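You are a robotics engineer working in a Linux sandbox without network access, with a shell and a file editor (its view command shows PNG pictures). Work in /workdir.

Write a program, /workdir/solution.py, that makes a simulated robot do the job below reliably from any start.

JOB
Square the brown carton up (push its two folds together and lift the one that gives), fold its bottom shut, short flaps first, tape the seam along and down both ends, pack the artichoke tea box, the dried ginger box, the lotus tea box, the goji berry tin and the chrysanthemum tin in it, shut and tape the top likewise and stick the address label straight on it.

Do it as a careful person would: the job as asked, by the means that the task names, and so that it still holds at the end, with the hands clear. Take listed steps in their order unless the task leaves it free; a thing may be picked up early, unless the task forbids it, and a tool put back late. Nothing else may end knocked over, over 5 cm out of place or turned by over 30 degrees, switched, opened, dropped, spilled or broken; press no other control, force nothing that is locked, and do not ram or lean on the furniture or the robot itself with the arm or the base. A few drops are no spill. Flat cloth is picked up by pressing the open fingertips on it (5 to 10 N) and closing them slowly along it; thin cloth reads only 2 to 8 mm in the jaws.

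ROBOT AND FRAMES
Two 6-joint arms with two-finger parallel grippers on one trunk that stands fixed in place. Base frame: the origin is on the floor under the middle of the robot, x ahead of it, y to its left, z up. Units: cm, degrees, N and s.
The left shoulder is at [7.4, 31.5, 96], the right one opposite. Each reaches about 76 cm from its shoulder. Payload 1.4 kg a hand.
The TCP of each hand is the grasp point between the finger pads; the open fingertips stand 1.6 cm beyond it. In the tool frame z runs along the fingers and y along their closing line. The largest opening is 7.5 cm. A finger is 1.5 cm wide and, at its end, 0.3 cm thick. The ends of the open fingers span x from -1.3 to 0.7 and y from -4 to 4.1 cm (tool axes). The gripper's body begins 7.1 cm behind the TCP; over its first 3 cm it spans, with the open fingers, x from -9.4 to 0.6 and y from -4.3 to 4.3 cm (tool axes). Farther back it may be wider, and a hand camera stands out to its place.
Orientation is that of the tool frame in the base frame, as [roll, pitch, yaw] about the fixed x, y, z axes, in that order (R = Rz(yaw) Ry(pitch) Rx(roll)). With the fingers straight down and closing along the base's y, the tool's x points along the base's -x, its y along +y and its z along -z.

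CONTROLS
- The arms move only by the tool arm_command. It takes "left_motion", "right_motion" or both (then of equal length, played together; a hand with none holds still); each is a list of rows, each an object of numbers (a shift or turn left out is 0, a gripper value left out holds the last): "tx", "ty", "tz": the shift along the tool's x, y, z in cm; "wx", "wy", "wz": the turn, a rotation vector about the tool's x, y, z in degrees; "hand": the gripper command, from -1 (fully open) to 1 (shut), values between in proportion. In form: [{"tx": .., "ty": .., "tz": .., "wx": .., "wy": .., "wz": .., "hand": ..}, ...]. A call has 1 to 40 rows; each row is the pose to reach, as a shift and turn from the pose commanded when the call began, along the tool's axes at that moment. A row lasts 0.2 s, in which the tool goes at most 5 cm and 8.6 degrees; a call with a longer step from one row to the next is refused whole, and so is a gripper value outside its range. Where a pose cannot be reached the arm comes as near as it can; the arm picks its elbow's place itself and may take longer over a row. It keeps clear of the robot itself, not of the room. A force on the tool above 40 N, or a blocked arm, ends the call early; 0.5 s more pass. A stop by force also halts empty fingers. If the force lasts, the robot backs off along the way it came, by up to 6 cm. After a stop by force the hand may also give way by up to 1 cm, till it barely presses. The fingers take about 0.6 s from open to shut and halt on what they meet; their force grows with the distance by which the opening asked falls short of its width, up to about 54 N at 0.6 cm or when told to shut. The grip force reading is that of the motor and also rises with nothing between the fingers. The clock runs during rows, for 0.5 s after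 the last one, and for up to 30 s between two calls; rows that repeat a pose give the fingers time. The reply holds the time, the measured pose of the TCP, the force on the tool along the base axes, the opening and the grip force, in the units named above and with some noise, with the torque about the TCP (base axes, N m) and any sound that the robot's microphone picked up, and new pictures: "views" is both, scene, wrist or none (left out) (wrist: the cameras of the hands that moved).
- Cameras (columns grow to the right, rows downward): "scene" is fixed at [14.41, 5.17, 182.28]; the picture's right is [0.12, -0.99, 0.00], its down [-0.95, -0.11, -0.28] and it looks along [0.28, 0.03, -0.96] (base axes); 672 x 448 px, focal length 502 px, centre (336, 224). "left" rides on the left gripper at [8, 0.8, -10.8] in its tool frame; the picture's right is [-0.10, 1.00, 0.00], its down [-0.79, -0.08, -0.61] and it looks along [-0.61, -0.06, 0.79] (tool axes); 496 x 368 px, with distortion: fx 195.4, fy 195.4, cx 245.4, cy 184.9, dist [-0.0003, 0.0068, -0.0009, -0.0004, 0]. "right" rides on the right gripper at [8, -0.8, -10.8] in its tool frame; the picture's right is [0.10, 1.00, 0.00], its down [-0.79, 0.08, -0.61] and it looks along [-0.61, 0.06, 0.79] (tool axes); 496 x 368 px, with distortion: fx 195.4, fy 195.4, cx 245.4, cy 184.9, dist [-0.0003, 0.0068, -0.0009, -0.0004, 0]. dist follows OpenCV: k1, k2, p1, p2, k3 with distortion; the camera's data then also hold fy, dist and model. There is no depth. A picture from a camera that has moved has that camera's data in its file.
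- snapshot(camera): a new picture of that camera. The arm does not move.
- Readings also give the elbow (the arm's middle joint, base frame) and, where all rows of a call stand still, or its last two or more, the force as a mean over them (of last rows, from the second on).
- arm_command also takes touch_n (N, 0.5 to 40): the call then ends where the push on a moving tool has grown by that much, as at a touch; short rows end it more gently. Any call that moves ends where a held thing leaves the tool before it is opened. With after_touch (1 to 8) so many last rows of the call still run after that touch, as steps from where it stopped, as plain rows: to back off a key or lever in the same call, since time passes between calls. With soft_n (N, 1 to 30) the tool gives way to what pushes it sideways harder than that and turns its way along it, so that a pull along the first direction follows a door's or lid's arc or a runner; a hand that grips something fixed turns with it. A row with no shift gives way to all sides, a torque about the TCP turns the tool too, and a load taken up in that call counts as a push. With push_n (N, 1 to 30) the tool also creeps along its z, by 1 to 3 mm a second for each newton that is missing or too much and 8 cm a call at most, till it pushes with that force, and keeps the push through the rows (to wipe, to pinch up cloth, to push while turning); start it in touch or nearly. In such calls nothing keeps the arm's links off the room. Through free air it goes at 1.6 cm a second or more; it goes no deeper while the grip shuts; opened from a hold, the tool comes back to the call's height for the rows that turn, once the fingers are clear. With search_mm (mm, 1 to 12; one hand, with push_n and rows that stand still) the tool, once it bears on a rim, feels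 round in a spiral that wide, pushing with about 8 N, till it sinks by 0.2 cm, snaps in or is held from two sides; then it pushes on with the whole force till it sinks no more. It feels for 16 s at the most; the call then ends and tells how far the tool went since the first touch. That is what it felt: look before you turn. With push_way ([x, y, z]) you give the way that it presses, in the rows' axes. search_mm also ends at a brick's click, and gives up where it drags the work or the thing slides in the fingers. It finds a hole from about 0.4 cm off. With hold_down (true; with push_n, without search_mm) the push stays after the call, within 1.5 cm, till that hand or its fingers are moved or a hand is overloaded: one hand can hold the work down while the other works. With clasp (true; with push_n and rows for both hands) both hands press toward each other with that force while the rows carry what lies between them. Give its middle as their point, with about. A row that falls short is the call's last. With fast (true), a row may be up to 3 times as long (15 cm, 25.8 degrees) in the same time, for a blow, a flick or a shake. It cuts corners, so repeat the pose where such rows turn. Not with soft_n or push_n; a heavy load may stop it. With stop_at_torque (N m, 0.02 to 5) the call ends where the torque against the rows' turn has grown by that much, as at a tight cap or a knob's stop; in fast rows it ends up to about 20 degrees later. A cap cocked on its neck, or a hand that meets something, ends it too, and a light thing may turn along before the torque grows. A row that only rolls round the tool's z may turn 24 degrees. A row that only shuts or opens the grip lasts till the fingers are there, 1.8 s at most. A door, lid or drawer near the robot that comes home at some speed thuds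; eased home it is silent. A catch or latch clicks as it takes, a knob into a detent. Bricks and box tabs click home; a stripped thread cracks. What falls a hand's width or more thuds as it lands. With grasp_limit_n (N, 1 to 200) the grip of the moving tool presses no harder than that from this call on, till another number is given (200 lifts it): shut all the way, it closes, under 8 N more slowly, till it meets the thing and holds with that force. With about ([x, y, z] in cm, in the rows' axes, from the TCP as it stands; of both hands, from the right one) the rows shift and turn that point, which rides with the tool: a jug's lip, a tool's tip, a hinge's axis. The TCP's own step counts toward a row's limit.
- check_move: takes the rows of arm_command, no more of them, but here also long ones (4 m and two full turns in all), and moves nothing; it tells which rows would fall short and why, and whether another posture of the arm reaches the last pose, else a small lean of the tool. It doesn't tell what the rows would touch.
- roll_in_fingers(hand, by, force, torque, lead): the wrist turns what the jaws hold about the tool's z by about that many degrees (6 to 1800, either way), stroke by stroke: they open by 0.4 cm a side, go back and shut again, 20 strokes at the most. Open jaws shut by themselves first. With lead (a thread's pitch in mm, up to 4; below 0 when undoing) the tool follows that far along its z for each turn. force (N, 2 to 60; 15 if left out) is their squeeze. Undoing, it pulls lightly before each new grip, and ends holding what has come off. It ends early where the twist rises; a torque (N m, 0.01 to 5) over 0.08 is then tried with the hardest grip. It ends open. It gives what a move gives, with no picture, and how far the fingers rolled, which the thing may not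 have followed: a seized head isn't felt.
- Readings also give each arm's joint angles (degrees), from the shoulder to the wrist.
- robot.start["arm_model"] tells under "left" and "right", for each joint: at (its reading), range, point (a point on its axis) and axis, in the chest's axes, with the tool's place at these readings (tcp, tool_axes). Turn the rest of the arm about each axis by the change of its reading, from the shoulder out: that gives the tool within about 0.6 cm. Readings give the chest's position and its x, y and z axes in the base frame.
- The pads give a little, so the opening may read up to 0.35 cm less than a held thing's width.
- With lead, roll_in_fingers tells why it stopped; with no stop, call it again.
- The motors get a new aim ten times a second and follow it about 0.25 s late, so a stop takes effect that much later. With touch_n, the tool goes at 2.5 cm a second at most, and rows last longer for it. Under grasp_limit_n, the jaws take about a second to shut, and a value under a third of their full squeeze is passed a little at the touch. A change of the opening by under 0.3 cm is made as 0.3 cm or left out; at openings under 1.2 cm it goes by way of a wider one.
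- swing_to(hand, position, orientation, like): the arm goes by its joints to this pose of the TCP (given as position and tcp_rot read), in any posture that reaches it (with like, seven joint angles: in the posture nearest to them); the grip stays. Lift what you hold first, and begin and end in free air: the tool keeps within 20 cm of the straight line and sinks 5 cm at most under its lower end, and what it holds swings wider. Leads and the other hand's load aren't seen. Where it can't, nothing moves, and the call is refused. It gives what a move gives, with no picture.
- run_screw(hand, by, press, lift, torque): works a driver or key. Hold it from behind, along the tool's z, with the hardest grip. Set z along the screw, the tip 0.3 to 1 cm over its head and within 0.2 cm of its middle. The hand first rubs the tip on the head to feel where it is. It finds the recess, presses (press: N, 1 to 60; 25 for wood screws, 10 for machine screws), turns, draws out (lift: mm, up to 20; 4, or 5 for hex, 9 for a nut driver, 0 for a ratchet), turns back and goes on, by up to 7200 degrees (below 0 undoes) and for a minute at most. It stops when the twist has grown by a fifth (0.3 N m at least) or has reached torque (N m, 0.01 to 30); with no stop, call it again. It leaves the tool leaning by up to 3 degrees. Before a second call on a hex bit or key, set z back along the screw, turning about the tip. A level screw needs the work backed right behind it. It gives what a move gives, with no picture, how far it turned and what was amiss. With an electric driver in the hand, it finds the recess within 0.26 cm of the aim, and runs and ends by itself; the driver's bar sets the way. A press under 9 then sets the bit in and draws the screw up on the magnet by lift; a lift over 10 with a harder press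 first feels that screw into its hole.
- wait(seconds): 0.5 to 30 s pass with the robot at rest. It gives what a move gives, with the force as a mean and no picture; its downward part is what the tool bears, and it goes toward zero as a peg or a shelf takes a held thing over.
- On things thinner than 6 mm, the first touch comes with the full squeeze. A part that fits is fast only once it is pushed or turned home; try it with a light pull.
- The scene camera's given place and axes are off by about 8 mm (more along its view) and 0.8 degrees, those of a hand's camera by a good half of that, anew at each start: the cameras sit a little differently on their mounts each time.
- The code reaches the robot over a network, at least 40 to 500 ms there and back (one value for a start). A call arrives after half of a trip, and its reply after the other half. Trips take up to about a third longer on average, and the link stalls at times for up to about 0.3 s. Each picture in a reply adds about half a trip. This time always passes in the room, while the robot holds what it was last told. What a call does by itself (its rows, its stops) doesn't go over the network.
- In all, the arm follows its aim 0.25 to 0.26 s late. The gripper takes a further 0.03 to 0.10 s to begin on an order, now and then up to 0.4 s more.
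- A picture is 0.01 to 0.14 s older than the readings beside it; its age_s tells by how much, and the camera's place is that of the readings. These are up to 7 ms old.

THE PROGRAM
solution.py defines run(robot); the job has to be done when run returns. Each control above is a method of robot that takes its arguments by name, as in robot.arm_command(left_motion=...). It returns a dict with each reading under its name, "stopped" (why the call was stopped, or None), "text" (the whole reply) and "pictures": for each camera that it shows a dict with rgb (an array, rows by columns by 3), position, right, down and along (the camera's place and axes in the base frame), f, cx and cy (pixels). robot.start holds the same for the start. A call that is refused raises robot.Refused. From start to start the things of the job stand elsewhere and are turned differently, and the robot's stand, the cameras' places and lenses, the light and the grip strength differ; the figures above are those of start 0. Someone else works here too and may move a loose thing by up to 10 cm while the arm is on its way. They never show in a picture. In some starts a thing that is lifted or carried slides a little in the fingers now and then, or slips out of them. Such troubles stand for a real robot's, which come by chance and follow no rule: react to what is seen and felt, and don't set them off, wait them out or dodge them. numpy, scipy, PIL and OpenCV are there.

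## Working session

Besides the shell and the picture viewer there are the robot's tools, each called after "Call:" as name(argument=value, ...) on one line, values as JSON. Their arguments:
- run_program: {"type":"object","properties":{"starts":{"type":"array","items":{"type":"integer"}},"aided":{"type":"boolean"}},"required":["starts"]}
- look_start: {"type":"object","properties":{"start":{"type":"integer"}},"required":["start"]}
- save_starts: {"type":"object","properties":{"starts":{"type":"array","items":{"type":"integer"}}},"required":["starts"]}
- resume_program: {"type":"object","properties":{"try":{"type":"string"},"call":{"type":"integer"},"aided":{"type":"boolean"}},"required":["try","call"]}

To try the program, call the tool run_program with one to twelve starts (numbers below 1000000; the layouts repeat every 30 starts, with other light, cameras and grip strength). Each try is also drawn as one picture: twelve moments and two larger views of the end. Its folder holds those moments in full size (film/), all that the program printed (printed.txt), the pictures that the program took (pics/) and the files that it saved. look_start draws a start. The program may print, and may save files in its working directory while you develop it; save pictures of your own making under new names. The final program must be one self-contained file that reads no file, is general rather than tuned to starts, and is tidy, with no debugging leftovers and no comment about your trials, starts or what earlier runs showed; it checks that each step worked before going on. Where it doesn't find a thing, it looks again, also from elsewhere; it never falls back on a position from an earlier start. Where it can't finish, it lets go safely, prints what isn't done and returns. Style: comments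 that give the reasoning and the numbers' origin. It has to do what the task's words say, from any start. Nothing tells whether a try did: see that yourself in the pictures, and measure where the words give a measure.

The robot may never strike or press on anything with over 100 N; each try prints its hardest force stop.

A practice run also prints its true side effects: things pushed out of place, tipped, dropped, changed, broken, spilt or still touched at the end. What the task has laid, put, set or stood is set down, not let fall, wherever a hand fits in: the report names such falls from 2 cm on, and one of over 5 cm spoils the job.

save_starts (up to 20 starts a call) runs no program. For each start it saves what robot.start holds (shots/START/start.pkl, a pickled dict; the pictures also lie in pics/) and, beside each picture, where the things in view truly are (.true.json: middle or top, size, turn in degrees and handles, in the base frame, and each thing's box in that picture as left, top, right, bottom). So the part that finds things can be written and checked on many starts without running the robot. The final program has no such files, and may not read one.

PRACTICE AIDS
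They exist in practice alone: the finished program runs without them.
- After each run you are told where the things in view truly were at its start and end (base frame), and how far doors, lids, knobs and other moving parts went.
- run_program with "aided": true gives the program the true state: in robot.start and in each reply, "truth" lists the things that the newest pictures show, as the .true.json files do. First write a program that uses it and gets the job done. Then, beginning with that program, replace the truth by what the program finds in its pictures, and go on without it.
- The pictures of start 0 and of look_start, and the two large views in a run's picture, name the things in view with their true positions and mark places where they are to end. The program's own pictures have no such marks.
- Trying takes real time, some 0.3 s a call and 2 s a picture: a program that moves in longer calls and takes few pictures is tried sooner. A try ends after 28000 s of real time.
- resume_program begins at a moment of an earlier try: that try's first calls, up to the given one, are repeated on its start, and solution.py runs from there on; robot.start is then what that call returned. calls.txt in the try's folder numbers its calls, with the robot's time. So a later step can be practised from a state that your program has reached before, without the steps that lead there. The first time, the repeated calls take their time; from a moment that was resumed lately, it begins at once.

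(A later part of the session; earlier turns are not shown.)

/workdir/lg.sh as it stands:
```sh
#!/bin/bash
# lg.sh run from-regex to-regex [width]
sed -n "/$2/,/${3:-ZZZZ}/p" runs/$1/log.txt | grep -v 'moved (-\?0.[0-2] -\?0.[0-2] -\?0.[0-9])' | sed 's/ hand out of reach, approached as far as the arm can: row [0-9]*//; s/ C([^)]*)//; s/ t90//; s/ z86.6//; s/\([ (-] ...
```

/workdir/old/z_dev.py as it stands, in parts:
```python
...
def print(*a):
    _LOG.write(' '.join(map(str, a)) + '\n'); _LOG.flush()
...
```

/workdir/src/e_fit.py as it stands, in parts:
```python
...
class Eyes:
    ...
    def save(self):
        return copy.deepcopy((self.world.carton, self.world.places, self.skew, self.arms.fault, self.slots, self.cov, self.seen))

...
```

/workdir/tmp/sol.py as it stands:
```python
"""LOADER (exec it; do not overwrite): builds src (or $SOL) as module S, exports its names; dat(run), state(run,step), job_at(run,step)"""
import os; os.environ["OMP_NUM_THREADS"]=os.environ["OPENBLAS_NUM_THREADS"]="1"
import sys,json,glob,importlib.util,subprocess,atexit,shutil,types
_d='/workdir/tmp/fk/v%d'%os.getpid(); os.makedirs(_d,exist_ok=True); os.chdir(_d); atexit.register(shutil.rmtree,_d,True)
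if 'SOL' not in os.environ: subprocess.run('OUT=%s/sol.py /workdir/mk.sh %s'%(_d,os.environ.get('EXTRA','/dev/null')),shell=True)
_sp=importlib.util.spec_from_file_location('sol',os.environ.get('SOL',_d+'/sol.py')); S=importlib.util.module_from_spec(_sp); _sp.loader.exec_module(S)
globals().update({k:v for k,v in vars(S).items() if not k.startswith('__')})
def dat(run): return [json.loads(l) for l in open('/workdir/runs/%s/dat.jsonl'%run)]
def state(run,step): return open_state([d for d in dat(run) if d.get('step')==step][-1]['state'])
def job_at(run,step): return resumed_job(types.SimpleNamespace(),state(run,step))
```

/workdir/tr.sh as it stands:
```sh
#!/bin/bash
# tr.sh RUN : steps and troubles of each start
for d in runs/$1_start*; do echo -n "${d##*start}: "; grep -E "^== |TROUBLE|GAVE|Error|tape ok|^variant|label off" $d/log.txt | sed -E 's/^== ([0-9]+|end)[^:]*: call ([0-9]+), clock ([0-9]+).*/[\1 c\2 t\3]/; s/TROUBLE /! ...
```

```bash
cd /workdir; for s in 32 54 45 48 35; do echo "--- $s"; ./lg.sh 033_start$s '^== 4' '^== 5' 190 | head -34; done
```

```text
--- 32
== 4 taping the bottom: call 116, clock 221, cpu 41.5
119  see tape g q0.96/174  (28.8 15.6 76.9 -88.7) D(.6 -.7 .0 -1.3)
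120 round |l(0 .0 .1) w4.98 |r(.2 .1 .3) w3.19 D(.6 -.6 -.9)  tape gun
122  see tape g q0.91/160  (28.8 15.6 76.9 -88.5) D(.6 -.7 .0 -1.5)
128  see carton q0.84/201  (43.6 1.9 -30.9) sh88 f[90,90,90,90] D(.8 -.5 -2.1) 
130  see tape g q0.74/94  slid(0 .0 0 .6 0 .7)
   >> 131  heard: rip
131 roller |l(-.1 .1 -.1) |r(.1 .0 .3) w3.19 D(.7 -.5 -2.1)  (-.1 2.2 1.8)
   >> 132  heard: rip, rip, snap
136  see carton q0.82/193 0/4 (43.7 1.9 -31.8) sh88 f[90,90,90,90] D(.7 -.7 -1.2) 
140  see carton q0.83/187  (43.6 2.0 -32.0) sh88 f[90,90,90,90] D(.8 -.7 -1.0) 
142  see tape g q0.76/84  slid(-.1 .1 .2 1.0 -.2 .5)
   >> 144  heard: rip, rip
146 roller |l(.1 -.2 .4) |r(.0 0 -.1) D(.8 -.7 -.9)  (.3 -10.7 1.8)
   >> 147  heard: rip, rip, rip, rip
147 top |l(-.1 .4 -.3) |r(.0 0 -.1) D(.8 -.7 -.9)  (0 9.0 1.1)
   >> 148  heard: rip
   >> 149  heard: snap
149 taped |l(.3 0 .8) |r(.0 0 -.1) D(.8 -.7 -.9) 
157  see tape g q0.94/182  (29.8 15.7 76.9 -88.2) D(.6 -.7 .0 -1.8)
place view ease 3.2
place view ease 4.4
161  see carton q0.77/412 1/4 (43.7 2.0 -31.6) sh88 f[90,90,90,90] D(.8 -.8 -1.4) 
tape 9999999998799999999999 000000 999999
TROUBLE the tape does not cover the seam and both ends
   >> 163  left (row 7: the arm can't take that pose from this posture; short by 1.4 cm and .0 degrees)
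   >> 164 stopped in row 2 (left hand): the force on the tool passed its limit at 40 N (the readings are from after the stop); the commanded pose is now the measured one
171  see carton q0.62/257 0/6 (43.6 1.9 -31.5) sh88 f[90,90,90,90] D(.8 -.7 -1.5) 
place view ease 4.1
place view ease 4.3
175  see carton q0.82/381 1/4 (43.6 2.0 -31.4) sh88 f[90,90,90,90] D(.8 -.7 -1.6) 
tape 9999999799999999998999 000000 999999
178  see tape g q0.94/184  (29.7 15.7 76.9 -88.2) D(.7 -.7 .0 -1.8)
179 round |l(.3 0 .1) w4.98 |r(-.3 -.2 .0) D(.8 -.7 -1.5)  tape gun
--- 54
== 4 taping the bottom: call 120, clock 200, cpu 49.5
123  see tape g q0.96/153  (34.0 14.4 76.9 -90.5) D(.4 .5 .0 .5)
124 round |l(.0 .0 .3) w4.99 |r(.2 .3 .4) w3.20 D(.1 .8 .8)  tape gun
126  see tape g q0.87/128  (33.9 14.4 76.9 -90.8) D(.5 .5 .0 .8)
132  see carton q0.82/275  (44.5 .8 -41.1) sh89 f[90,90,90,90] D(.0 .8 1.1) 
134  see tape g q0.64/105  slid(.3 -.1 -.1 -.3 -1.2 .5)
   >> 135  heard: rip
135 roller |l(-.2 .1 -.6) |r(.2 .3 .4) w3.20 D(.0 .8 1.1)  (-.5 2.2 1.4)
   >> 136  heard: rip, rip, snap
140  see carton q0.81/228 1/4 (44.6 .7 -41.0) sh89 f[90,90,90,90] D(.0 .9 1.0) 
144  see carton q0.79/283  (44.6 .7 -40.6) sh89 f[90,90,90,90] D(.0 .8 .6) 
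146  see tape g q0.74/103  slid(.3 -.1 .1 -.7 -.6 .8)
   >> 148  heard: rip, rip
150 roller |l(.0 -.1 0) |r(.1 0 -.3) D(.0 .8 .6)  (.1 -10.4 1.4)
   >> 151  heard: rip, rip, rip, rip
151 top |l(.0 .2 .3) |r(.1 0 -.3) D(.0 .8 .6)  (.4 8.8 1.3)
   >> 152  heard: rip, snap, rip, snap
153 taped |l(.2 .2 .6) |r(.0 -.1 -.3) D(-.6 .3 4.6) 
161  see tape g q0.97/151  (34.4 13.7 76.9 -87.9) D(.5 .5 .0 .9)
place view ease 6.8
place view ease 4.3
165  see carton q0.70/334 1/4 (43.8 .9 -36.8) sh88 f[90,90,90,90] D(.2 .8 .8) 
tape 0??????????000???????? 022022 999999
TROUBLE the tape does not cover the seam and both ends
173  see carton q0.73/210  (43.7 .9 -36.1) sh89 f[90,90,90,90] D(.3 .8 .1) 
place view ease 4.1
place view ease 3.9
177  see carton q0.71/303 1/4 (43.8 .9 -36.6) sh89 f[90,90,90,90] D(.2 .7 .6) 
tape ?????????????????????? 059039 999999
180  see tape g q0.96/160  (34.4 13.7 76.9 -88.0) D(.5 .4 .0 1.0)
181 round |l(.1 .1 .2) w5.04 |r(0 .2 .3) D(.2 .7 .7)  tape gun
183  see tape g q0.89/129  (34.2 13.7 76.9 -88.2) D(.6 .5 .0 1.2)
189  see carton q0.78/277  (43.8 .8 -37.0) sh89 f[90,90,90,90] D(.1 .8 1.0) 
191  see tape g q0.72/103  slid(.2 0 .1 -.1 -.4 1.0)
--- 45
== 4 taping the bottom: call 116, clock 188, cpu 44.5
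119  see tape g q0.95/204  (29.3 15.6 76.9 -89.0) D(.2 -.5 .0 -1.0)
120 round |l(.0 0 .3) w4.96 |r(-.1 -.2 .3) w3.20 D(.4 -.3 -.8)  tape gun
122  see tape g q0.90/182  (29.3 15.6 76.9 -89.0) D(.2 -.5 .0 -1.0)
128  see carton q0.80/223  (44.0 3.2 -33.9) sh90 f[90,90,90,90] D(.4 -.5 -1.1) 
130  see tape g q0.77/140  slid(.1 -.1 .2 -.3 -.3 .8)
   >> 131  heard: rip
131 roller |l(-.2 .0 -.5) |r(-.1 -.1 .3) w3.20 D(.4 -.5 -1.0)  (-.4 2.2 1.5)
   >> 132  heard: rip, rip, snap
136  see carton q0.79/234 2/4 (44.2 3.3 -34.5) sh90 f[90,90,87,90] D(.4 -.7 -.5) 
140  see carton q0.78/236  (44.2 3.3 -34.3) sh90 f[90,90,90,90] D(.4 -.7 -.7) 
142  see tape g q0.79/128  slid(.0 0 .2 -.5 -.7 .3)
   >> 144  heard: rip, rip
146 roller |l(.2 -.3 .4) |r(.2 .0 -.2) D(.4 -.7 -.7)  (.4 -10.6 1.8)
   >> 147  heard: rip, rip, rip, rip
147 top |l(-.1 .3 -.2) |r(.2 .0 -.2) D(.4 -.7 -.7)  (.0 8.8 1.3)
   >> 148  heard: rip, rip, snap
149 taped |l(.3 -.2 .4) |r(.2 -.1 -.2) D(-.3 -1.2 2.3) 
157  see tape g q0.94/209  (30.0 15.8 76.9 -88.0) D(.2 -.5 .0 -1.0)
place view ease 4.0
place view ease 4.6
161  see carton q0.73/478 0/4 (43.5 3.3 -30.8) sh89 f[90,90,90,90] D(.3 -.9 -1.2) 
tape 9999998878899999999888 999999 999999
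== 5 laying it on its side: call 162, clock 289, cpu 67.5
--- 48
== 4 taping the bottom: call 116, clock 204, cpu 42.7
119  see tape g q0.95/202  (40.2 14.6 76.9 -90.7) D(-.8 .3 .0 .7)
120 round |l(-.1 .1 .3) w4.96 |r(.1 .2 .3) w3.20 D(-.6 .1 .0)  tape gun
122  see tape g q0.90/174  (40.2 14.6 76.9 -90.7) D(-.8 .3 .0 .7)
128  see carton q0.82/215  (46.7 -2.0 -35.2) sh89 f[90,90,90,90] D(-.6 .0 .2) 
130  see tape g q0.83/113  slid(.4 0 .1 .2 -3.1 .3)
   >> 131  heard: rip
131 roller |l(-.2 .0 -.9) |r(.2 .3 .3) w3.20 D(-.6 .1 .2)  (-.6 2.2 1.1)
   >> 132  heard: rip, snap
136  see carton q0.81/248 2/4 (46.8 -2.3 -36.9) sh88 f[90,90,86,90] D(-.7 .3 1.9) 
140  see carton q0.78/244  (46.8 -2.1 -35.7) sh89 f[90,90,90,90] D(-.7 .1 .7) 
142  see tape g q0.83/98  slid(.5 .0 .4 .1 -5.8 .2)
   >> 144  heard: rip, rip
146 roller |l(.1 -.2 .1) |r(.2 0 -.3) D(-.6 .1 -.3)  (.2 -10.5 1.5)
   >> 147  heard: rip, rip, rip, rip
147 top |l(-.1 .5 .1) |r(.2 0 -.3) D(-.6 .1 -.3)  (.1 9.0 1.2)
   >> 148  heard: rip, rip, snap
   >> 149  left (row 4: the arm can't take that pose from this posture; short by 1.6 cm and 5.0 degrees)
149 taped |l(.0 .0 .0) |r(.2 -.2 -.3) D(-1.4 -.6 4.7) 
158  see tape g q0.95/212  (40.1 14.9 76.9 -89.9) D(-.7 .3 .0 .9)
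place view ease 5.6
place view ease 4.5
162  see carton q0.76/538 0/4 (45.9 -2.1 -31.4) sh89 f[90,90,90,90] D(-.6 0 .4) 
tape 9999999999999999999999 999999 999999
== 5 laying it on its side: call 163, clock 312, cpu 64.8
--- 35
== 4 taping the bottom: call 126, clock 230, cpu 51.0
129  see tape g q0.96/201  (29.0 20.6 76.9 -88.9) D(.4 -.7 .0 -1.1)
130 round |l(.0 .0 .3) w4.97 |r(.1 0 .3) w3.20 D(.6 -.8 -1.5)  tape gun
132  see tape g q0.84/170 1/3 (28.9 20.6 76.9 -88.8) D(.5 -.7 .0 -1.2)
138  see carton q0.78/237  (43.4 2.7 -33.6) sh87 f[90,90,90,90] D(.6 -.8 -1.4) 
140  see tape g q0.76/130  slid(.0 0 .1 -.1 .1 .3)
   >> 141  heard: rip
141 roller |l(-.2 .1 -.6) w2.20 |r(.1 0 .3) w3.20 D(.6 -.8 -1.4)  (-.5 2.3 1.3)
   >> 142  heard: rip, rip, snap
146  see carton q0.75/221 0/4 (43.5 2.6 -33.6) sh87 f[90,90,90,90] D(.6 -.8 -1.4) 
150  see carton q0.76/253  (43.7 2.9 -33.1) sh87 f[90,90,90,90] D(.6 -1.1 -1.9) 
152  see tape g q0.75/124  slid(-.1 0 .2 -.3 -.7 1.0)
   >> 154  heard: rip, rip
156 roller |l(.0 -.2 .1) w2.20 |r(.1 -.1 -.3) D(.6 -1.1 -1.9)  (.0 -10.5 1.5)
   >> 157  heard: rip, rip, rip, rip
157 top |l(-.1 .3 -.2) w2.20 |r(.1 -.1 -.3) D(.6 -1.1 -1.9)  (.1 8.8 1.0)
   >> 158  heard: rip, rip, snap
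159 taped |l(.1 -.1 .5) w2.20 |r(.0 -.1 -.3) D(.3 -1.3 .1) 
167  see tape g q0.96/205  (30.0 19.9 76.9 -85.9) D(.5 -.7 .0 -1.1)
place view ease 3.2
place view ease 4.5
171  see carton q0.68/404 1/4 (43.1 2.7 -31.3) sh88 f[90,90,90,90] D(.6 -.9 -1.7) 
tape 9887887777888877777777 999999 999999
== 5 laying it on its side: call 172, clock 340, cpu 70.2
```

```bash
cd /workdir; ls runs | sed 's/_start.*//' | sort | uniq -c | tr '\n' ' '; echo; for r in 024 025 026 027 028 029 030 031 033; do echo "== $r"; d=$(ls -d runs/${r}_start* 2>/dev/null | head -1); [ -n "$d" ] && grep -A2 -E '^TAPE_LEFT' $d/solution.py | cut -c1-200; for d in runs/${r}_start*; do echo -n "${d##*start}:"; grep -E '^tape [0-9?]' $d/log.txt | awk '{printf " %s", $3}'; echo -n "; "; done; echo; done
```

```text
      1 003       1 004       4 005       4 006       4 007      12 009       6 010       4 011       3 012       3 013       3 014       1 015       1 016       1 017       1 018       1 019       3 020       1 021       1 022       1 023       1 024       6 025       7 026       7 027       1 028       6 029       5 030      12 031      12 033 
== 024
179:; 
== 025
TAPE_LEFT = [(END + 0.9, -1, 48, 0, 0), (END, -1.2, 48, -4, 0), (END, -TAIL, 52, -4, 1)]


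0:; 17:; 18:; 21:; 29:; 7:; 
== 026
TAPE_LEFT = [(END + 0.9, -1, 48, 0, 0), (END, -1.2, 48, -4, 0), (END, -TAIL, 52, -4, 1)]


0:; 17:; 18:; 2:; 21:; 29:; 7:; 
== 027
TAPE_LEFT = [(END + 0.9, -1, 48, 0, 0), (END, -1.2, 48, -4, 0), (END, -TAIL, 52, -4, 1)]


1:; 17:; 18:; 2:; 21:; 24:; 7:; 
== 028
TAPE_LEFT = [(END + 0.9, -1, 48, 0, 0), (END, -1.2, 48, -4, 0), (END, -TAIL, 52, -4, 1)]


21:; 
== 029
TAPE_LEFT = [(END + 0.9, -1, 48, 0, 0), (END, -1.2, 48, -4, 0), (END, -TAIL, 52, -4, 1)]


0: 843832 972972 999999; 17:; 18: 000000 970940; 2: 000010; 24: 941951 922921 931921 961971 932831; 7: 022111 001001; 
== 030
TAPE_LEFT = [(END + 0.9, -1, 48, 0, 0), (END, -1.2, 48, -4, 0), (END, -TAIL, 52, -4, 1)]


0:; 17:; 2:; 26:; 7:; 
== 031
TAPE_LEFT = [(END + 0.9, TOP, 54, 0, 0), (END + 0.9, -1, LEAN - 8, 0, 0), (END, -1.2, LEAN - 4, -4.5, 0), (END, 0.5 - TAIL, LEAN, -4.5, 1),
             (END + 2.5, 0.5 - TAIL, LEAN, 0, 0)]

0: 011011; 1: 000000 998999; 13: 001000; 17: 100000 133114; 18: 000000; 19:; 2: 112111; 21: 000000 890791; 24: 999999 ?11121; 26: 154244; 4: 000000 855997; 7: 000000 195494; 
== 033
TAPE_LEFT = [(10.4, TOP, 56, 0, 4, 8), (END + 0.9, TOP, 68, 0, 0, 8), (END + 0.9, -1, LEAN - 6, 0, 0, 8), (END, -1.2, LEAN - 2, -PUSH, 0, 4),
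             (END, TAIL, LEAN, -PUSH, 1, 4), (END, TAIL - 0.2, LEAN, -PUSH, 1, 0.5), (END + 2.5, TAIL, LEAN, 0, 0, 8), (END + 3, 7, 45, 0, 0, 16)]

32: 000000 000000 000000 000000 000000 000000 000000; 33:; 35: 999999 860540 990970 999899; 36: 000000 000000 000?00; 37: 000000 000000 000000; 41: 679044 999999 999989; 45: 999999; 47: 000000 000000 000000; 48: 999999; 52: 330500 990850 900900 920900 920910 900900; 53: 099099 099099; 54: 022022 059039 099099 099099 099099 099099 079089; 
```

```bash
cd /workdir; for s in 36 37 47 52 33; do echo "--- $s"; ./lg.sh 033_start$s '^== 4' '^== 5' 200 | grep -vE 'see tape|place view|round|see carton q0.[78]' | sed -n '3,24p'; done; ls runs/033_start32/film
```

```text
--- 36
163 roller |l(-.4 .1 -.6) w2.19 |r(.0 .0 .3) w3.20 D(.4 .2 1.2)  (-.7 2.2 1.4)
   >> 164  heard: rip, rip, snap
   >> 169  right (row 8: joint 4 at its end (1 is at the shoulder); short by .8 cm and 7.0 degrees)
   >> 170  right (row 1: joint 4 at its end (1 is at the shoulder); short by .5 cm and 5.0 degrees)
   >> 174  right (row 2: joint 4 at its end (1 is at the shoulder); short by 1.1 cm and 6.0 degrees)
   >> 175  right (row 1: joint 4 at its end (1 is at the shoulder); short by .5 cm and 3.0 degrees)
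   >> 179  right (row 1: joint 4 at its end (1 is at the shoulder); short by .3 cm and 1.0 degrees)
   >> 180  right (row 1: joint 4 at its end (1 is at the shoulder); short by .5 cm and 2.0 degrees)
TROUBLE an arm cannot get where it has to go
   >> 184  left (row 3: the arm can't take that pose from this posture; short by .7 cm and .0 degrees)
   >> 185  right (row 4: joint 4 at its end (1 is at the shoulder); short by 1.5 cm and .0 degrees)
tape 0000000888800000059889 000000 000000
   >> 212  right (row 12: joint 4 at its end (1 is at the shoulder); short by .4 cm and 2.0 degrees)
   >> 213  right (row 1: joint 4 at its end (1 is at the shoulder); short by .6 cm and 4.0 degrees)
   >> 217  right (row 1: joint 4 at its end (1 is at the shoulder); short by .6 cm and 3.0 degrees)
   >> 218  right (row 2: joint 4 at its end (1 is at the shoulder); short by .7 cm and 4.0 degrees)
   >> 222  right (row 1: joint 4 at its end (1 is at the shoulder); short by .6 cm and 3.0 degrees)
   >> 223  right (row 2: joint 4 at its end (1 is at the shoulder); short by 2.1 cm and 7.0 degrees)
TROUBLE an arm cannot get where it has to go
   >> 227  left (row 4: joint 4 at its end (1 is at the shoulder); short by .9 cm and .0 degrees)
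   >> 228  right (row 6: joint 4 at its end (1 is at the shoulder); short by 1.5 cm and 1.0 degrees)
tape 0000000888700000058898 000000 000000
--- 37
   >> 142  heard: rip, rip, snap
   >> 154  left (row 12: the arm would meet the other arm; short by .9 cm and 1.0 degrees)
TROUBLE the tape gun was held up
   >> 156  left (row 1: the arm would meet the other arm; short by .6 cm and 1.0 degrees)
   >> 157  right (row 4: joint 4 at its end (1 is at the shoulder); short by .7 cm and 1.0 degrees)
tape 0000000998800000099988 000000 000000
   >> 184  right (row 14: joint 4 at its end (1 is at the shoulder); short by .9 cm and 5.0 degrees)
   >> 185  right (row 1: joint 4 at its end (1 is at the shoulder); short by .7 cm and 3.0 degrees)
   >> 189  right (row 2: joint 4 at its end (1 is at the shoulder); short by 1.1 cm and 5.0 degrees)
   >> 190  right (row 1: joint 4 at its end (1 is at the shoulder); short by .6 cm and 2.0 degrees)
   >> 194  right (row 1: joint 4 at its end (1 is at the shoulder); short by 1.2 cm and 4.0 degrees)
   >> 195  right (row 2: joint 4 at its end (1 is at the shoulder); short by .7 cm and 2.0 degrees)
TROUBLE an arm cannot get where it has to go
   >> 199  left (row 4: joint 4 at its end (1 is at the shoulder); short by 1.0 cm and .0 degrees)
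   >> 200  right (row 3: joint 4 at its end (1 is at the shoulder); short by 1.4 cm and .0 degrees)
tape 0000000999800000099998 000000 000000
   >> 227  right (row 15: joint 4 at its end (1 is at the shoulder); short by 1.0 cm and 5.0 degrees)
   >> 228  right (row 1: joint 4 at its end (1 is at the shoulder); short by .5 cm and 2.0 degrees)
   >> 232  right (row 1: joint 4 at its end (1 is at the shoulder); short by .8 cm and 4.0 degrees)
   >> 233  right (row 2: joint 4 at its end (1 is at the shoulder); short by .4 cm and 2.0 degrees)
   >> 237  right (row 1: joint 4 at its end (1 is at the shoulder); short by 1.8 cm and 6.0 degrees)
   >> 246  left (row 12: the arm would meet the other arm; short by .9 cm and 1.0 degrees)
--- 47
161 roller |l(-.3 .1 -.7) w2.20 |r(.1 -.1 .3) w3.18 D(1.2 -.3 -.5)  (-.7 2.2 1.3)
   >> 162  heard: rip, rip, snap
   >> 174  left (row 12: the arm would meet the other arm; short by 1.7 cm and 2.0 degrees)
TROUBLE the tape gun was held up
   >> 177  right (row 5: joint 4 at its end (1 is at the shoulder); short by .8 cm and 1.0 degrees)
tape 0000000999900000089999 000000 000000
   >> 204  right (row 12: joint 4 at its end (1 is at the shoulder); short by .8 cm and 5.0 degrees)
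   >> 205  right (row 1: joint 4 at its end (1 is at the shoulder); short by 1.1 cm and 6.0 degrees)
   >> 209  right (row 2: joint 4 at its end (1 is at the shoulder); short by 1.2 cm and 6.0 degrees)
   >> 210  right (row 1: joint 4 at its end (1 is at the shoulder); short by .6 cm and 3.0 degrees)
   >> 214  right (row 1: joint 4 at its end (1 is at the shoulder); short by .6 cm and 3.0 degrees)
   >> 215  right (row 2: joint 4 at its end (1 is at the shoulder); short by 1.5 cm and 6.0 degrees)
TROUBLE an arm cannot get where it has to go
   >> 219  left (row 4: joint 4 at its end (1 is at the shoulder); short by .5 cm and .0 degrees)
   >> 220  right (row 2: joint 4 at its end (1 is at the shoulder); short by .8 cm and .0 degrees)
tape 0000000999900000079989 000000 000000
   >> 247  right (row 14: joint 4 at its end (1 is at the shoulder); short by 1.2 cm and 5.0 degrees)
   >> 249  right (row 1: joint 4 at its end (1 is at the shoulder); short by .9 cm and 4.0 degrees)
   >> 253  right (row 1: joint 4 at its end (1 is at the shoulder); short by .5 cm and 3.0 degrees)
   >> 255  right (row 2: joint 4 at its end (1 is at the shoulder); short by 1.4 cm and 7.0 degrees)
   >> 259  right (row 2: joint 4 at its end (1 is at the shoulder); short by 1.1 cm and 6.0 degrees)
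   >> 260  right (row 1: joint 4 at its end (1 is at the shoulder); short by .8 cm and 3.0 degrees)
--- 52
131 roller |l(-.1 .1 -.6) w2.17 |r(.3 .2 .4) w3.18 D(-.7 -.2 1.0)  (-.3 2.2 1.3)
   >> 132  heard: rip, rip, snap
   >> 144  heard: rip, rip
146 roller |l(.2 -.2 .0) w2.17 |r(.0 0 -.2) D(-.5 .0 .5)  (.3 -10.4 1.5)
   >> 147  heard: rip, rip, rip, rip
147 top |l(.0 .3 .0) w2.17 |r(.0 0 -.2) D(-.5 .0 .5)  (.3 8.9 1.0)
   >> 148  heard: rip, rip
   >> 149  heard: snap
149 taped |l(.2 0 .4) w2.17 |r(0 -.1 -.2) D(-1.2 -.5 4.5) 
tape 9999989989899999999999 330500 999999
TROUBLE the tape does not cover the seam and both ends
tape 8999999999999999999998 990850 999999
   >> 189  heard: rip, rip
191 roller |l(.0 -.2 .3) w2.17 |r(.1 .0 -.2) D(-.4 -.1 .8)  (.2 -10.6 1.7)
   >> 192  heard: rip, rip, rip, rip
192 top |l(.1 .0 -.1) w2.17 |r(.1 .0 -.2) D(-.4 -.1 .8)  (.2 8.5 1.2)
   >> 193  heard: rip, rip
   >> 194  heard: snap
194 taped |l(.3 .1 .4) w2.17 |r(.1 -.1 -.2) D(-1.0 -.6 3.8) 
tape 8899999998899999999999 900900 999999
TROUBLE the tape does not cover the seam and both ends
tape 9999999998999999998999 920900 999999
--- 33
131 roller |l(.1 .1 -.2) w2.20 |r(.2 .1 .3) w3.20 D(.2 .6 1.8)  (.1 2.2 1.8)
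   >> 132  heard: rip, rip, snap
146 roller |l(-.8 -.3 -3.7) w2.20 |r(.3 .3 -.2) D(3.5 2.3 -15.4)  (-2.6 -10.1 -1.9)
147 top |l(-.3 .7 -2.8) w2.20 |r(.3 .4 -.1) D(12.8 1.6 -60.4)  (-.9 9.4 -2.8)
149 taped |l(.1 .1 .6) w2.20 |r(.2 .3 -.2) D(12.8 1.5 -60.4) 
161  see carton q0.00/0 0/6 NO q0.22 D(-.2 1.1 -44.6)  (42.6 .9 -32.5) sh87 f[90,90,90,90] D(12.7 1.5 -58.5) t90 
TROUBLE the carton is not as expected
169  see carton q0.00/0 1/6 NO q0.31 D(-2.6 2.6 -82.5)  (42.6 .9 -32.5) sh87 f[90,90,90,90] D(12.7 1.5 -58.5) t90 
173  see carton q0.00/0 1/6 NO q0.35 D(-2.9 2.0 -80.3)  (42.6 .9 -32.5) sh87 f[90,90,90,90] D(12.7 1.5 -58.5) t90 
177  see carton q0.00/0 0/6 NO q0.32 D(-2.6 2.7 -83.0)  (42.6 .9 -32.5) sh87 f[90,90,90,90] D(12.7 1.5 -58.5) t90 
TROUBLE cannot find the carton
185  see carton q0.00/0 0/6 NO q0.28 D(-2.7 2.5 -81.6)  (42.6 .9 -32.5) sh87 f[90,90,90,90] D(12.7 1.5 -58.5) t90 
189  see carton q0.00/0 0/6 NO q0.37 D(-2.8 2.5 -81.6)  (42.6 .9 -32.5) sh87 f[90,90,90,90] D(12.7 1.5 -58.5) t90 
193  see carton q0.00/0 1/6 NO q0.32 D(-2.6 2.7 -82.7)  (42.6 .9 -32.5) sh87 f[90,90,90,90] D(12.7 1.5 -58.5) t90 
TROUBLE cannot find the carton
201  see carton q0.00/0 0/6 NO q0.30 D(-2.8 2.3 -81.2)  (42.6 .9 -32.5) sh87 f[90,90,90,90] D(12.7 1.5 -58.5) t90 
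205  see carton q0.00/0 0/6 NO q0.36 D(-2.8 2.6 -81.6)  (42.6 .9 -32.5) sh87 f[90,90,90,90] D(12.7 1.5 -58.5) t90 
209  see carton q0.00/0 0/6 NO q0.33 D(-2.5 2.7 -83.2)  (42.6 .9 -32.5) sh87 f[90,90,90,90] D(12.7 1.5 -58.5) t90 
TROUBLE cannot find the carton
GAVE UP cannot find the carton clock 396
00_0s.png
01_57s.png
02_144s.png
03_226s.png
04_326s.png
05_380s.png
06_459s.png
07_531s.png
08_557s.png
09_579s.png
10_639s.png
11_654s.png
```

```bash
cd /workdir; ./lg.sh 033_start33 '^== 4' '^== 5' 200 | sed -n '9,16p'; for s in 32 33 35 36 37 41 45 47 48 52 53 54; do echo -n "$s: "; sed -n '/^== 2/,/^== 3/p' runs/033_start$s/log.txt | grep -m1 '^place' | tr '\n' ' '; sed -n '/^== 4/,/^== 5/p' runs/033_start$s/log.txt | grep -m1 'see carton' | cut -c24-60 | tr '\n' ' ';  sed -n '/^== 6/,/^== 7/p' runs/033_start$s/log.txt | grep -m1 '^place'| tr '\n' ' '; echo; done; ls runs/033_start33/pics | sed -n '/14[0-9]/p'; python3 - <<'E'
from PIL import Image
import glob
fs=[sorted(glob.glob('runs/033_start33/pics/%d_*.png'%n)) for n in range(138,147)]
print(fs)
E
```

```text
   >> 132  heard: rip, rip, snap
136  see carton q0.79/205 1/4 (42.8 1.1 -32.5) sh87 f[90,90,90,90] D(.4 .5 .5) 
140  see carton q0.85/203  (42.6 .9 -32.5) sh88 f[90,90,90,90] D(.4 .7 .5) 
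142  see tape g q0.66/89  slid(-.4 0 .3 .1 -.7 .2)
146 roller |l(-.8 -.3 -3.7) w2.20 |r(.3 .3 -.2) D(3.5 2.3 -15.4)  (-2.6 -10.1 -1.9)
147 top |l(-.3 .7 -2.8) w2.20 |r(.3 .4 -.1) D(12.8 1.6 -60.4)  (-.9 9.4 -2.8)
149 taped |l(.1 .1 .6) w2.20 |r(.2 .3 -.2) D(12.8 1.5 -60.4) 
157  see tape g q0.95/197  (28.4 14.8 76.9 -90.8) D(.4 .0 .0 .8)
32: place (43.0 0.9 -35.3) ease 1.8 01  (43.6 1.9 -30.9) sh88 f[90,90,90, 
33: place (43.0 0.9 -35.3) ease 1.8 90  (42.7 0.9 -33.8) sh88 f[90,90,90, 
35: place (42.9 1.1 -36.2) ease 1.7 37  (43.4 2.7 -33.6) sh87 f[90,90,90, place (42.9 2.7 -29.1) ease 1.4 
36: place (41.9 2.2 -30.5) ease 1.6 89  (41.9 3.7 -21.4) sh88 f[90,90,90, 
37: place (40.9 0.1 -30.9) ease 1.2 99  (41.7 0.9 -27.9) sh88 f[90,90,90, 
41: place (43.7 -0.4 -44.5) ease 1.9 01  (44.5 0.8 -39.8) sh88 f[90,90,90, place (42.2 6.6 -37.5) ease 2.1 
45: place (43.0 1.4 -36.5) ease 1.8 23  (44.0 3.2 -33.9) sh90 f[90,90,90, place (41.4 4.0 -31.2) ease 1.5 
47: place (43.6 -1.0 -34.1) ease 1.6 10  (44.5 -1.0 -33.4) sh88 f[90,90,90 
48: place (46.2 -2.7 -38.3) ease 1.5 15  (46.7 -2.0 -35.2) sh89 f[90,90,90 place (46.2 1.3 -38.0) ease 1.5 
52: place (43.8 -0.0 -43.2) ease 1.9 84  (45.5 1.3 -39.0) sh87 f[90,90,90, 
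53: place (42.9 1.1 -36.2) ease 1.7 96  (44.2 1.6 -35.1) sh89 f[90,90,90, 
54: place (43.5 0.3 -41.9) ease 1.8 75  (44.5 0.8 -41.1) sh89 f[90,90,90, 
141_scene.json
141_scene.png
142_left.json
142_left.png
146_scene.json
146_scene.png
147_left.json
147_left.png
148_right.json
148_right.png
149_scene.json
149_scene.png
[['runs/033_start33/pics/138_scene.png'], ['runs/033_start33/pics/139_left.png'], [], ['runs/033_start33/pics/141_scene.png'], ['runs/033_start33/pics/142_left.png'], [], [], [], ['runs/033_start33/pics/146_scene.png']]
```

```bash
cd /workdir; python3 - <<'E'
from PIL import Image
d='runs/033_start33/pics/'
a=[Image.open(d+'141_scene.png').crop((190,130,510,420)).resize((480,435)),Image.open(d+'146_scene.png').crop((190,130,510,420)).resize((480,435)),Image.open(d+'142_left.png').rotate(0).resize((586,435))]
W=Image.new('RGB',(1546,435))
x=0
for i in a: W.paste(i,(x,0)); x+=i.width
W.save('tmp/a.png')
E
```

```text
(no output)
```

View /workdir/tmp/a.png

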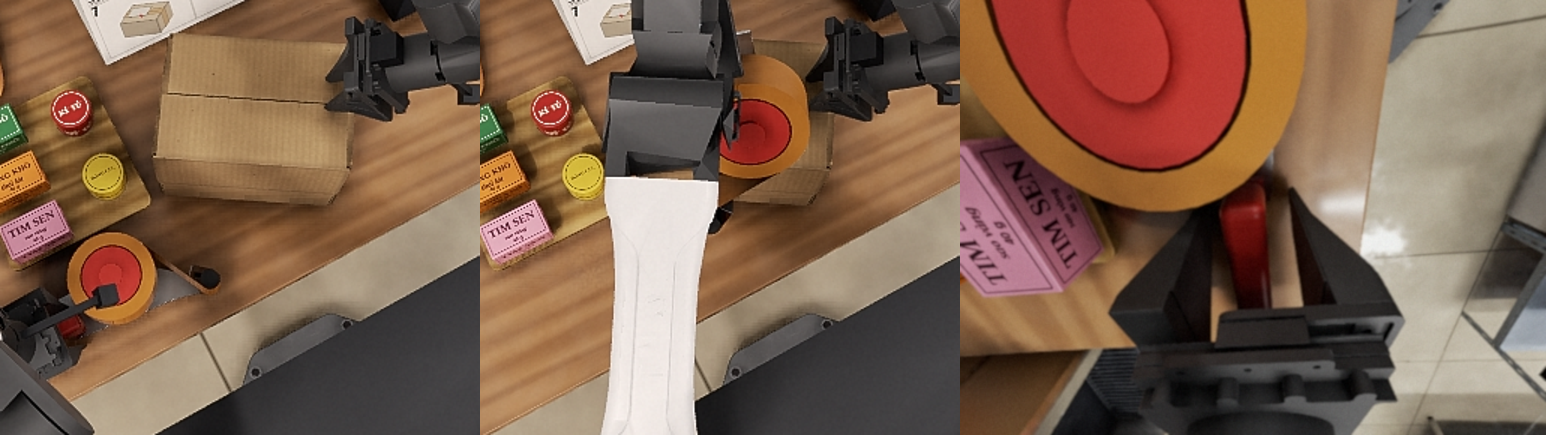

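```bash
cd /workdir; cat tmp/tails.py; sed -n 1,60p tmp/rp.py
```

```text
"""tails.py RUN s:k ... : crops of the end wall (env SIDE) at the k-th tape check"""
exec(open('/workdir/tmp/sol.py').read()); exec(open('/workdir/tmp/rp.py').read())
import re; side=os.environ.get('SIDE','left'); T=[]
for a in sys.argv[2:]:
    s,k=a.split(':'); R='%s_start%s'%(sys.argv[1],s); L=open('/workdir/runs/%s/log.txt'%R).read().split('\n')
    i=[i for i,l in enumerate(L) if l.startswith('tape ')][int(k)]; n=int(L[i-1].split()[0]); r=Replay(R,0,1e9)
    m=n-(1 if side=='left' else 0); c=r.pic(m); v=View(side,c); ex=[d for d in dat(R) if d.get('pic') and d['n']==m][0]['expect']
    top=ex['flaps'][4]>45 and ex['flaps'][0]>45 and all(f>45 for f in ex['flaps']); P=Pose(ex['p'],turn(ex['yaw']*Z))@Pose(Z*(10.3 if top else 17.7))
    q=v.project(v.read,(P@(OUT[side]*11.3-3*Z))[None])[0].astype(int)
    im=np.pad(c['rgb'][...,::-1],((150,150),(150,150),(0,0)))[q[1]+50:q[1]+250,q[0]+50:q[0]+250][::-1,::-1]
    im=cv2.resize(im,(300,300),interpolation=cv2.INTER_CUBIC); cv2.putText(im,a,(5,20),0,.7,(255,255,0),2); T.append(im)
while len(T)%4: T.append(0*T[0])
cv2.imwrite('/workdir/tmp/a.png',np.vstack([np.hstack(T[i:i+4]) for i in range(0,len(T),4)]))
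"""replay: exec this after sol.py; job=replay(run,step,until) runs the job's code on the recorded replies until call number `until` is asked for"""
import glob,cv2
class Done(Exception): pass
class Replay:
    class Refused(Exception): pass
    def __init__(s,run,n,until):
        D=dat(run); s.R={d['n']:d for d in D if 'r' in d}; s.n=n; s.until=until
        F=[f for f in sorted(glob.glob('/workdir/runs/%s/pics/*.png'%run)) if not f.split('/')[-1].startswith('000_')]
        s.P={d['n']:f for d,f in zip([d for d in D if 'pic' in d],F)}
    def pic(s,n):
        c=json.load(open(s.P[n][:-4]+'.json')); c=dict(c.get('camera',c)); c['rgb']=cv2.imread(s.P[n])[...,::-1].copy(); return c
    def __getattr__(s,control):
        def call(**k):
            if s.n+1>=s.until: raise Done()
            s.n+=1; d=s.R[s.n]
            while d['control']!=control or control=='snapshot' and not s.P[s.n].endswith(k['camera']+'.png'):
                if control=='snapshot' and d['control']!='snapshot': print('replay: out of step at',s.n)
                if d['control']!='snapshot' and control!='snapshot': break
                s.n+=1; d=s.R[s.n]
            DEV['n']=s.n-1
            r=dict(d['r'],text='\n'.join(d['extra'])); r.setdefault('stopped',None)
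            if control=='snapshot': r['pictures']={k['camera']:s.pic(s.n)}
            return r
        return call
def replay(run,step,until,show=True):
    st=state(run,step); job=resumed_job(Replay(run,st['n'],until),st); S._LOG.seek(0); S._LOG.truncate()
    try:
        for name,f in job.steps()[step:]:
            job.attempt(f); job.arms.wait(.5)
    except Done: pass
    except Trouble as e: print('gave up',e)
    if show: print(open('log.txt').read())
    return job
def overlay(job,out='/workdir/tmp/a.png',only=None,scale=1.0):
    e=job.eyes; T=[]
    for v in e.views:
        im=np.clip(v.rgb-6,0,255).astype(np.uint8)[...,::-1].copy(); parts=e.everything(v); o=Outline(v,e.camera(v),parts); off,st=o.match(v,4)
        for p,k,s_,of in zip(o.pixels,o.part,st,off):
            if only is None or parts[k].owner in only: cv2.circle(im,tuple(int(x) for x in p.round()),1,(0,255,0) if (s_*np.exp(-(of/2.5)**2)).max()>.2 else (255,0,255),-1)
        T.append(cv2.resize(im,(int(im.shape[1]*448/im.shape[0]),448)))
    cv2.imwrite(out,cv2.resize(np.hstack(T),None,fx=scale,fy=scale,interpolation=cv2.INTER_AREA))
```

```bash
cd /workdir; cat > tmp/pv.py <<'E'
"""pv.py RUN_startS:n ... : pictures by call number, side by side (scene cropped to the work place; env FULL)"""
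import sys,json,glob,cv2,os,numpy as np
T=[];H=int(os.environ.get('H',380))
for a in sys.argv[1:]:
    run,ns=a.split(':')
    D=[json.loads(l) for l in open('/workdir/runs/%s/dat.jsonl'%run) if l.startswith('{"pic"')]
    F=[f for f in sorted(glob.glob('/workdir/runs/%s/pics/*.png'%run),key=lambda f:int(f.split('/')[-1].split('_')[0])) if not f.split('/')[-1].startswith('000_')]
    P={d['n']:f for d,f in zip(D,F)}
    for n in ns.split(','):
        f=P[int(n)]; im=cv2.imread(f)
        if 'scene' in f and not os.environ.get('FULL'): im=im[90:400,170:540]
        elif 'scene' not in f: im=im[::-1,::-1]
        im=cv2.resize(im,(int(im.shape[1]*H/im.shape[0]),H),interpolation=cv2.INTER_CUBIC); cv2.putText(im,run[-2:]+':'+n,(5,20),0,.6,(255,255,0),2); T.append(im)
rows=[[]]
for im in T:
    if sum(i.shape[1] for i in rows[-1])+im.shape[1]>1560: rows.append([])
    rows[-1].append(im)
W=max(sum(i.shape[1] for i in r) for r in rows)
cv2.imwrite('/workdir/tmp/a.png',np.vstack([np.pad(np.hstack(r),((0,0),(0,W-sum(i.shape[1] for i in r)),(0,0))) for r in rows]))
E
python3 tmp/pv.py 033_start33:141,142,146
```

```text
(no output)
```

View /workdir/tmp/a.png

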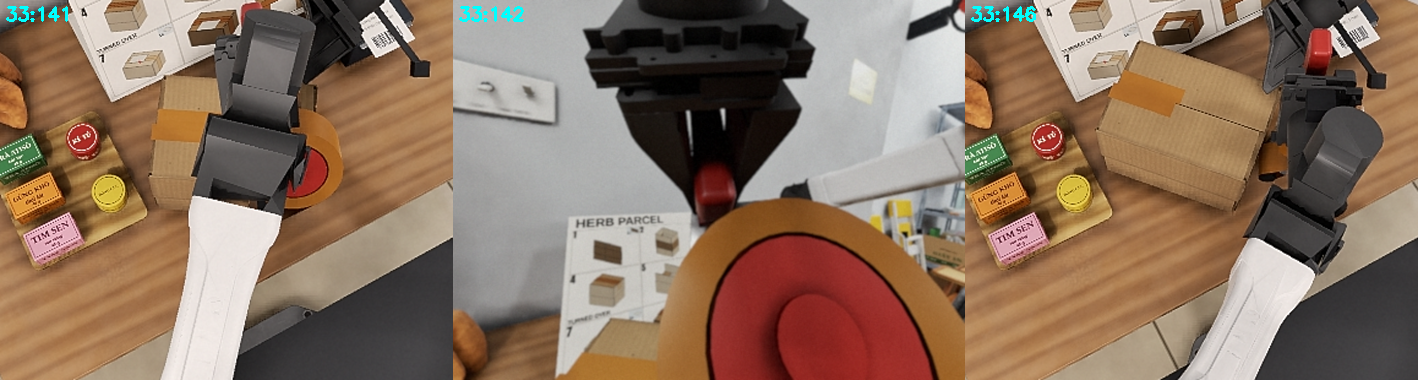

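```bash
cd /workdir; for s in 35 41; do echo "--- $s"; ./lg.sh 033_start$s '^== 10' 'ZZZ' 210 | head -24; done; ./tr.sh 033 | grep -E '^(35|41|45|48)' | cut -c1-600
```

```text
--- 35
== 10 sticking the label on: call 455, clock 905, cpu 169.6
grasp label 0 ease 5.1
459  see addres q0.93/69  (50.1 -29.1 81.5 21.6) D(-.9 -1.3 .0 -1.6)
460 round |r(-.1 0 .1) w3.50 D(.7 -1.1 -1.0) (26.2 -21.8 7.5) y59 t0 
462  see addres q0.94/70  (50.1 -29.1 81.5 21.6) D(-.9 -1.3 .0 -1.6)
463 label |r(.1 .0 .8) D(.7 -1.1 -1.0) (26.3 -21.6 8.3) y59 t0 
464 peeled |r(.0 .1 -.1) D(.7 -1.1 -1.0) (23.8 -25.7 13.8) y59 t38 
feeder [0.9 .9 .9 .8 .8 .7 .8 .8 .7]
470  see carton q0.68/220  (42.5 3.0 -38.9) sh89 f[90,90,90,90] D(.7 -1.0 -1.1) 
470 over |l(-.2 -.6 .2) |r(.2 -.5 -.2) D(.7 -1.0 -1.1) (4.0 -1.3 17.9) y88 t41 
473 down |l(-.3 -.6 .2) |r(-.1 .2 .5) D(.8 -.9 -1.1) (3.4 -.6 11.3) y89 t1 
474 held |l(-.2 0 .3) |r(-.1 .2 .5) D(.8 -.9 -1.1) (3.4 -.6 11.3) y89 t0 
480 free |l(0 .0 -.3) |r(0 -.1 -.2) w1.23 D(.8 -.9 -1.1) (3.4 -.7 10.5) y89 t0 
== 11 smoothing the label: call 481, clock 946, cpu 174.6
485  see carton q0.68/274  (42.6 3.2 -38.8) sh89 f[90,90,90,90] D(.7 -1.1 -1.2) 
490 smoothed |l(0 .3 -.4) D(1.5 -6.5 -2.2) (4.2 -6.3 10.5) y88 t0 
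495  see carton q0.69/320  (40.1 -1.5 -40.1) sh89 f[90,90,90,90] D(.6 -1.2 -.9) 
TROUBLE the carton has moved
501  see carton q0.68/320  (40.1 -1.6 -40.1) sh88 f[90,90,90,90] D(.6 -1.2 -.9) 
505  see carton q0.69/293  (40.1 -1.5 -39.8) sh89 f[90,90,90,90] D(.6 -1.2 -1.2) 
510 smoothed |l(-.3 .4 -.5) D(1.1 -6.6 -3.2) (3.8 -6.7 10.5) y88 t0 
515  see carton q0.69/334  (37.1 -6.3 -41.1) sh89 f[90,90,90,90] D(.4 -1.1 -1.9) 
TROUBLE the carton has moved
521  see carton q0.68/335  (37.1 -6.3 -41.2) sh89 f[90,90,90,90] D(.4 -1.1 -1.8) 
--- 41
== 10 sticking the label on: call 412, clock 755, cpu 150.8
grasp label 0 ease 5.3
416  see addres q0.95/68  (51.3 -27.9 81.5 19.7) D(1.1 1.4 .0 1.3)
417 round |r(0 -.1 .3) w3.51 D(-.5 .8 1.2) (29.7 -18.2 7.5) y62 t0 
419  see addres q0.93/72  (51.3 -27.9 81.5 19.6) D(1.1 1.4 .0 1.4)
420 label |r(.2 .1 .8) D(-.5 .8 1.2) (30.0 -18.0 8.2) y63 t0 
421 peeled |r(.1 .1 -.1) D(-.5 .8 1.2) (27.4 -22.2 13.8) y62 t38 
feeder [1.  1.  1.  .9 .9 .8 .9 .9 .9]
427  see carton q0.63/211  (42.2 6.8 -41.4) sh89 f[90,90,90,90] D(-.6 .8 1.4) 
427 over |l(-.1 -.3 .3) |r(.1 -.5 -.4) D(-.6 .8 1.4) (2.5 .7 17.8) y-88 t40 
430 down |l(-.2 -.3 .4) |r(.0 .2 .5) D(-.6 .9 1.4) (2.5 1.4 11.3) y-89 t0 
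431 held |l(-.2 .1 .3) |r(0 .2 .5) D(-.6 .9 1.4) (2.5 1.4 11.3) y-89 t0 
437 free |l(-.1 .2 -.3) |r(.1 .1 -.1) w1.22 D(-.6 .9 1.4) (2.5 1.3 10.5) y-89 t0 
== 11 smoothing the label: call 438, clock 792, cpu 155.5
442  see carton q0.59/233 0/6 (42.1 6.8 -41.2) sh89 f[90,90,90,90] D(-.5 1.0 1.2) 
447 smoothed |l(-.2 .2 -.6) D(1.2 -4.3 -.8) (4.3 -3.9 10.5) y89 t0 
452  see carton q0.69/314  (39.9 1.8 -43.2) sh89 f[90,90,90,90] D(-.5 .8 1.2) 
TROUBLE the carton has moved
458  see carton q0.69/316  (39.9 1.8 -43.2) sh89 f[90,90,90,90] D(-.5 .8 1.2) 
462  see carton q0.64/236  (39.9 1.8 -43.4) sh89 f[90,90,90,90] D(-.5 .8 1.4) 
467 smoothed |l(-.2 .4 -.6) D(1.3 -4.4 -.6) (4.3 -4.1 10.5) y89 t0 
472  see carton q0.74/328  (37.3 -3.2 -45.5) sh88 f[90,90,90,90] D(-.3 .9 1.5) 
TROUBLE the carton has moved
478  see carton q0.74/324  (37.3 -3.2 -45.5) sh88 f[90,90,90,90] D(-.3 .9 1.5) 
35: [2 c49 t90] [3 c64 t120] [4 c126 t230] [5 c172 t340] [6 c185 t366] [7 c200 t393] [8 c302 t588] [9 c364 t697] !tape does not cover seam and both ends [10 c455 t905] [11 c481 t946] !carton has moved !carton has moved !carton has moved !carton has moved GAVE UP carton has moved clock 1115 
41: [2 c39 t73] [3 c54 t98] [4 c116 t200] !tape does not cover seam and both ends [5 c174 t322] [6 c187 t346] [7 c202 t373] [8 c304 t554] [9 c366 t655] [10 c412 t755] [11 c438 t792] !carton has moved !carton has moved !carton has moved !carton has moved GAVE UP carton has moved clock 954 
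45: [2 c39 t69] [3 c54 t92] [4 c116 t188] [5 c162 t289] [6 c175 t312] [7 c190 t336] !lotus tea box has slipped out !lotus tea box has slipped out !lotus tea box has slipped out !artichoke tea box has slipped out GAVE UP artichoke tea box has slipped out clock 545 
48: [2 c39 t74] [3 c54 t100] [4 c116 t204] [5 c163 t312] [6 c176 t336] [7 c191 t362] !chrysanthemum tin has slipped out !dried ginger box does not stay in place !dried ginger box does not stay in place !dried ginger box does not stay in place GAVE UP dried ginger box does not stay in place clock 795 
```

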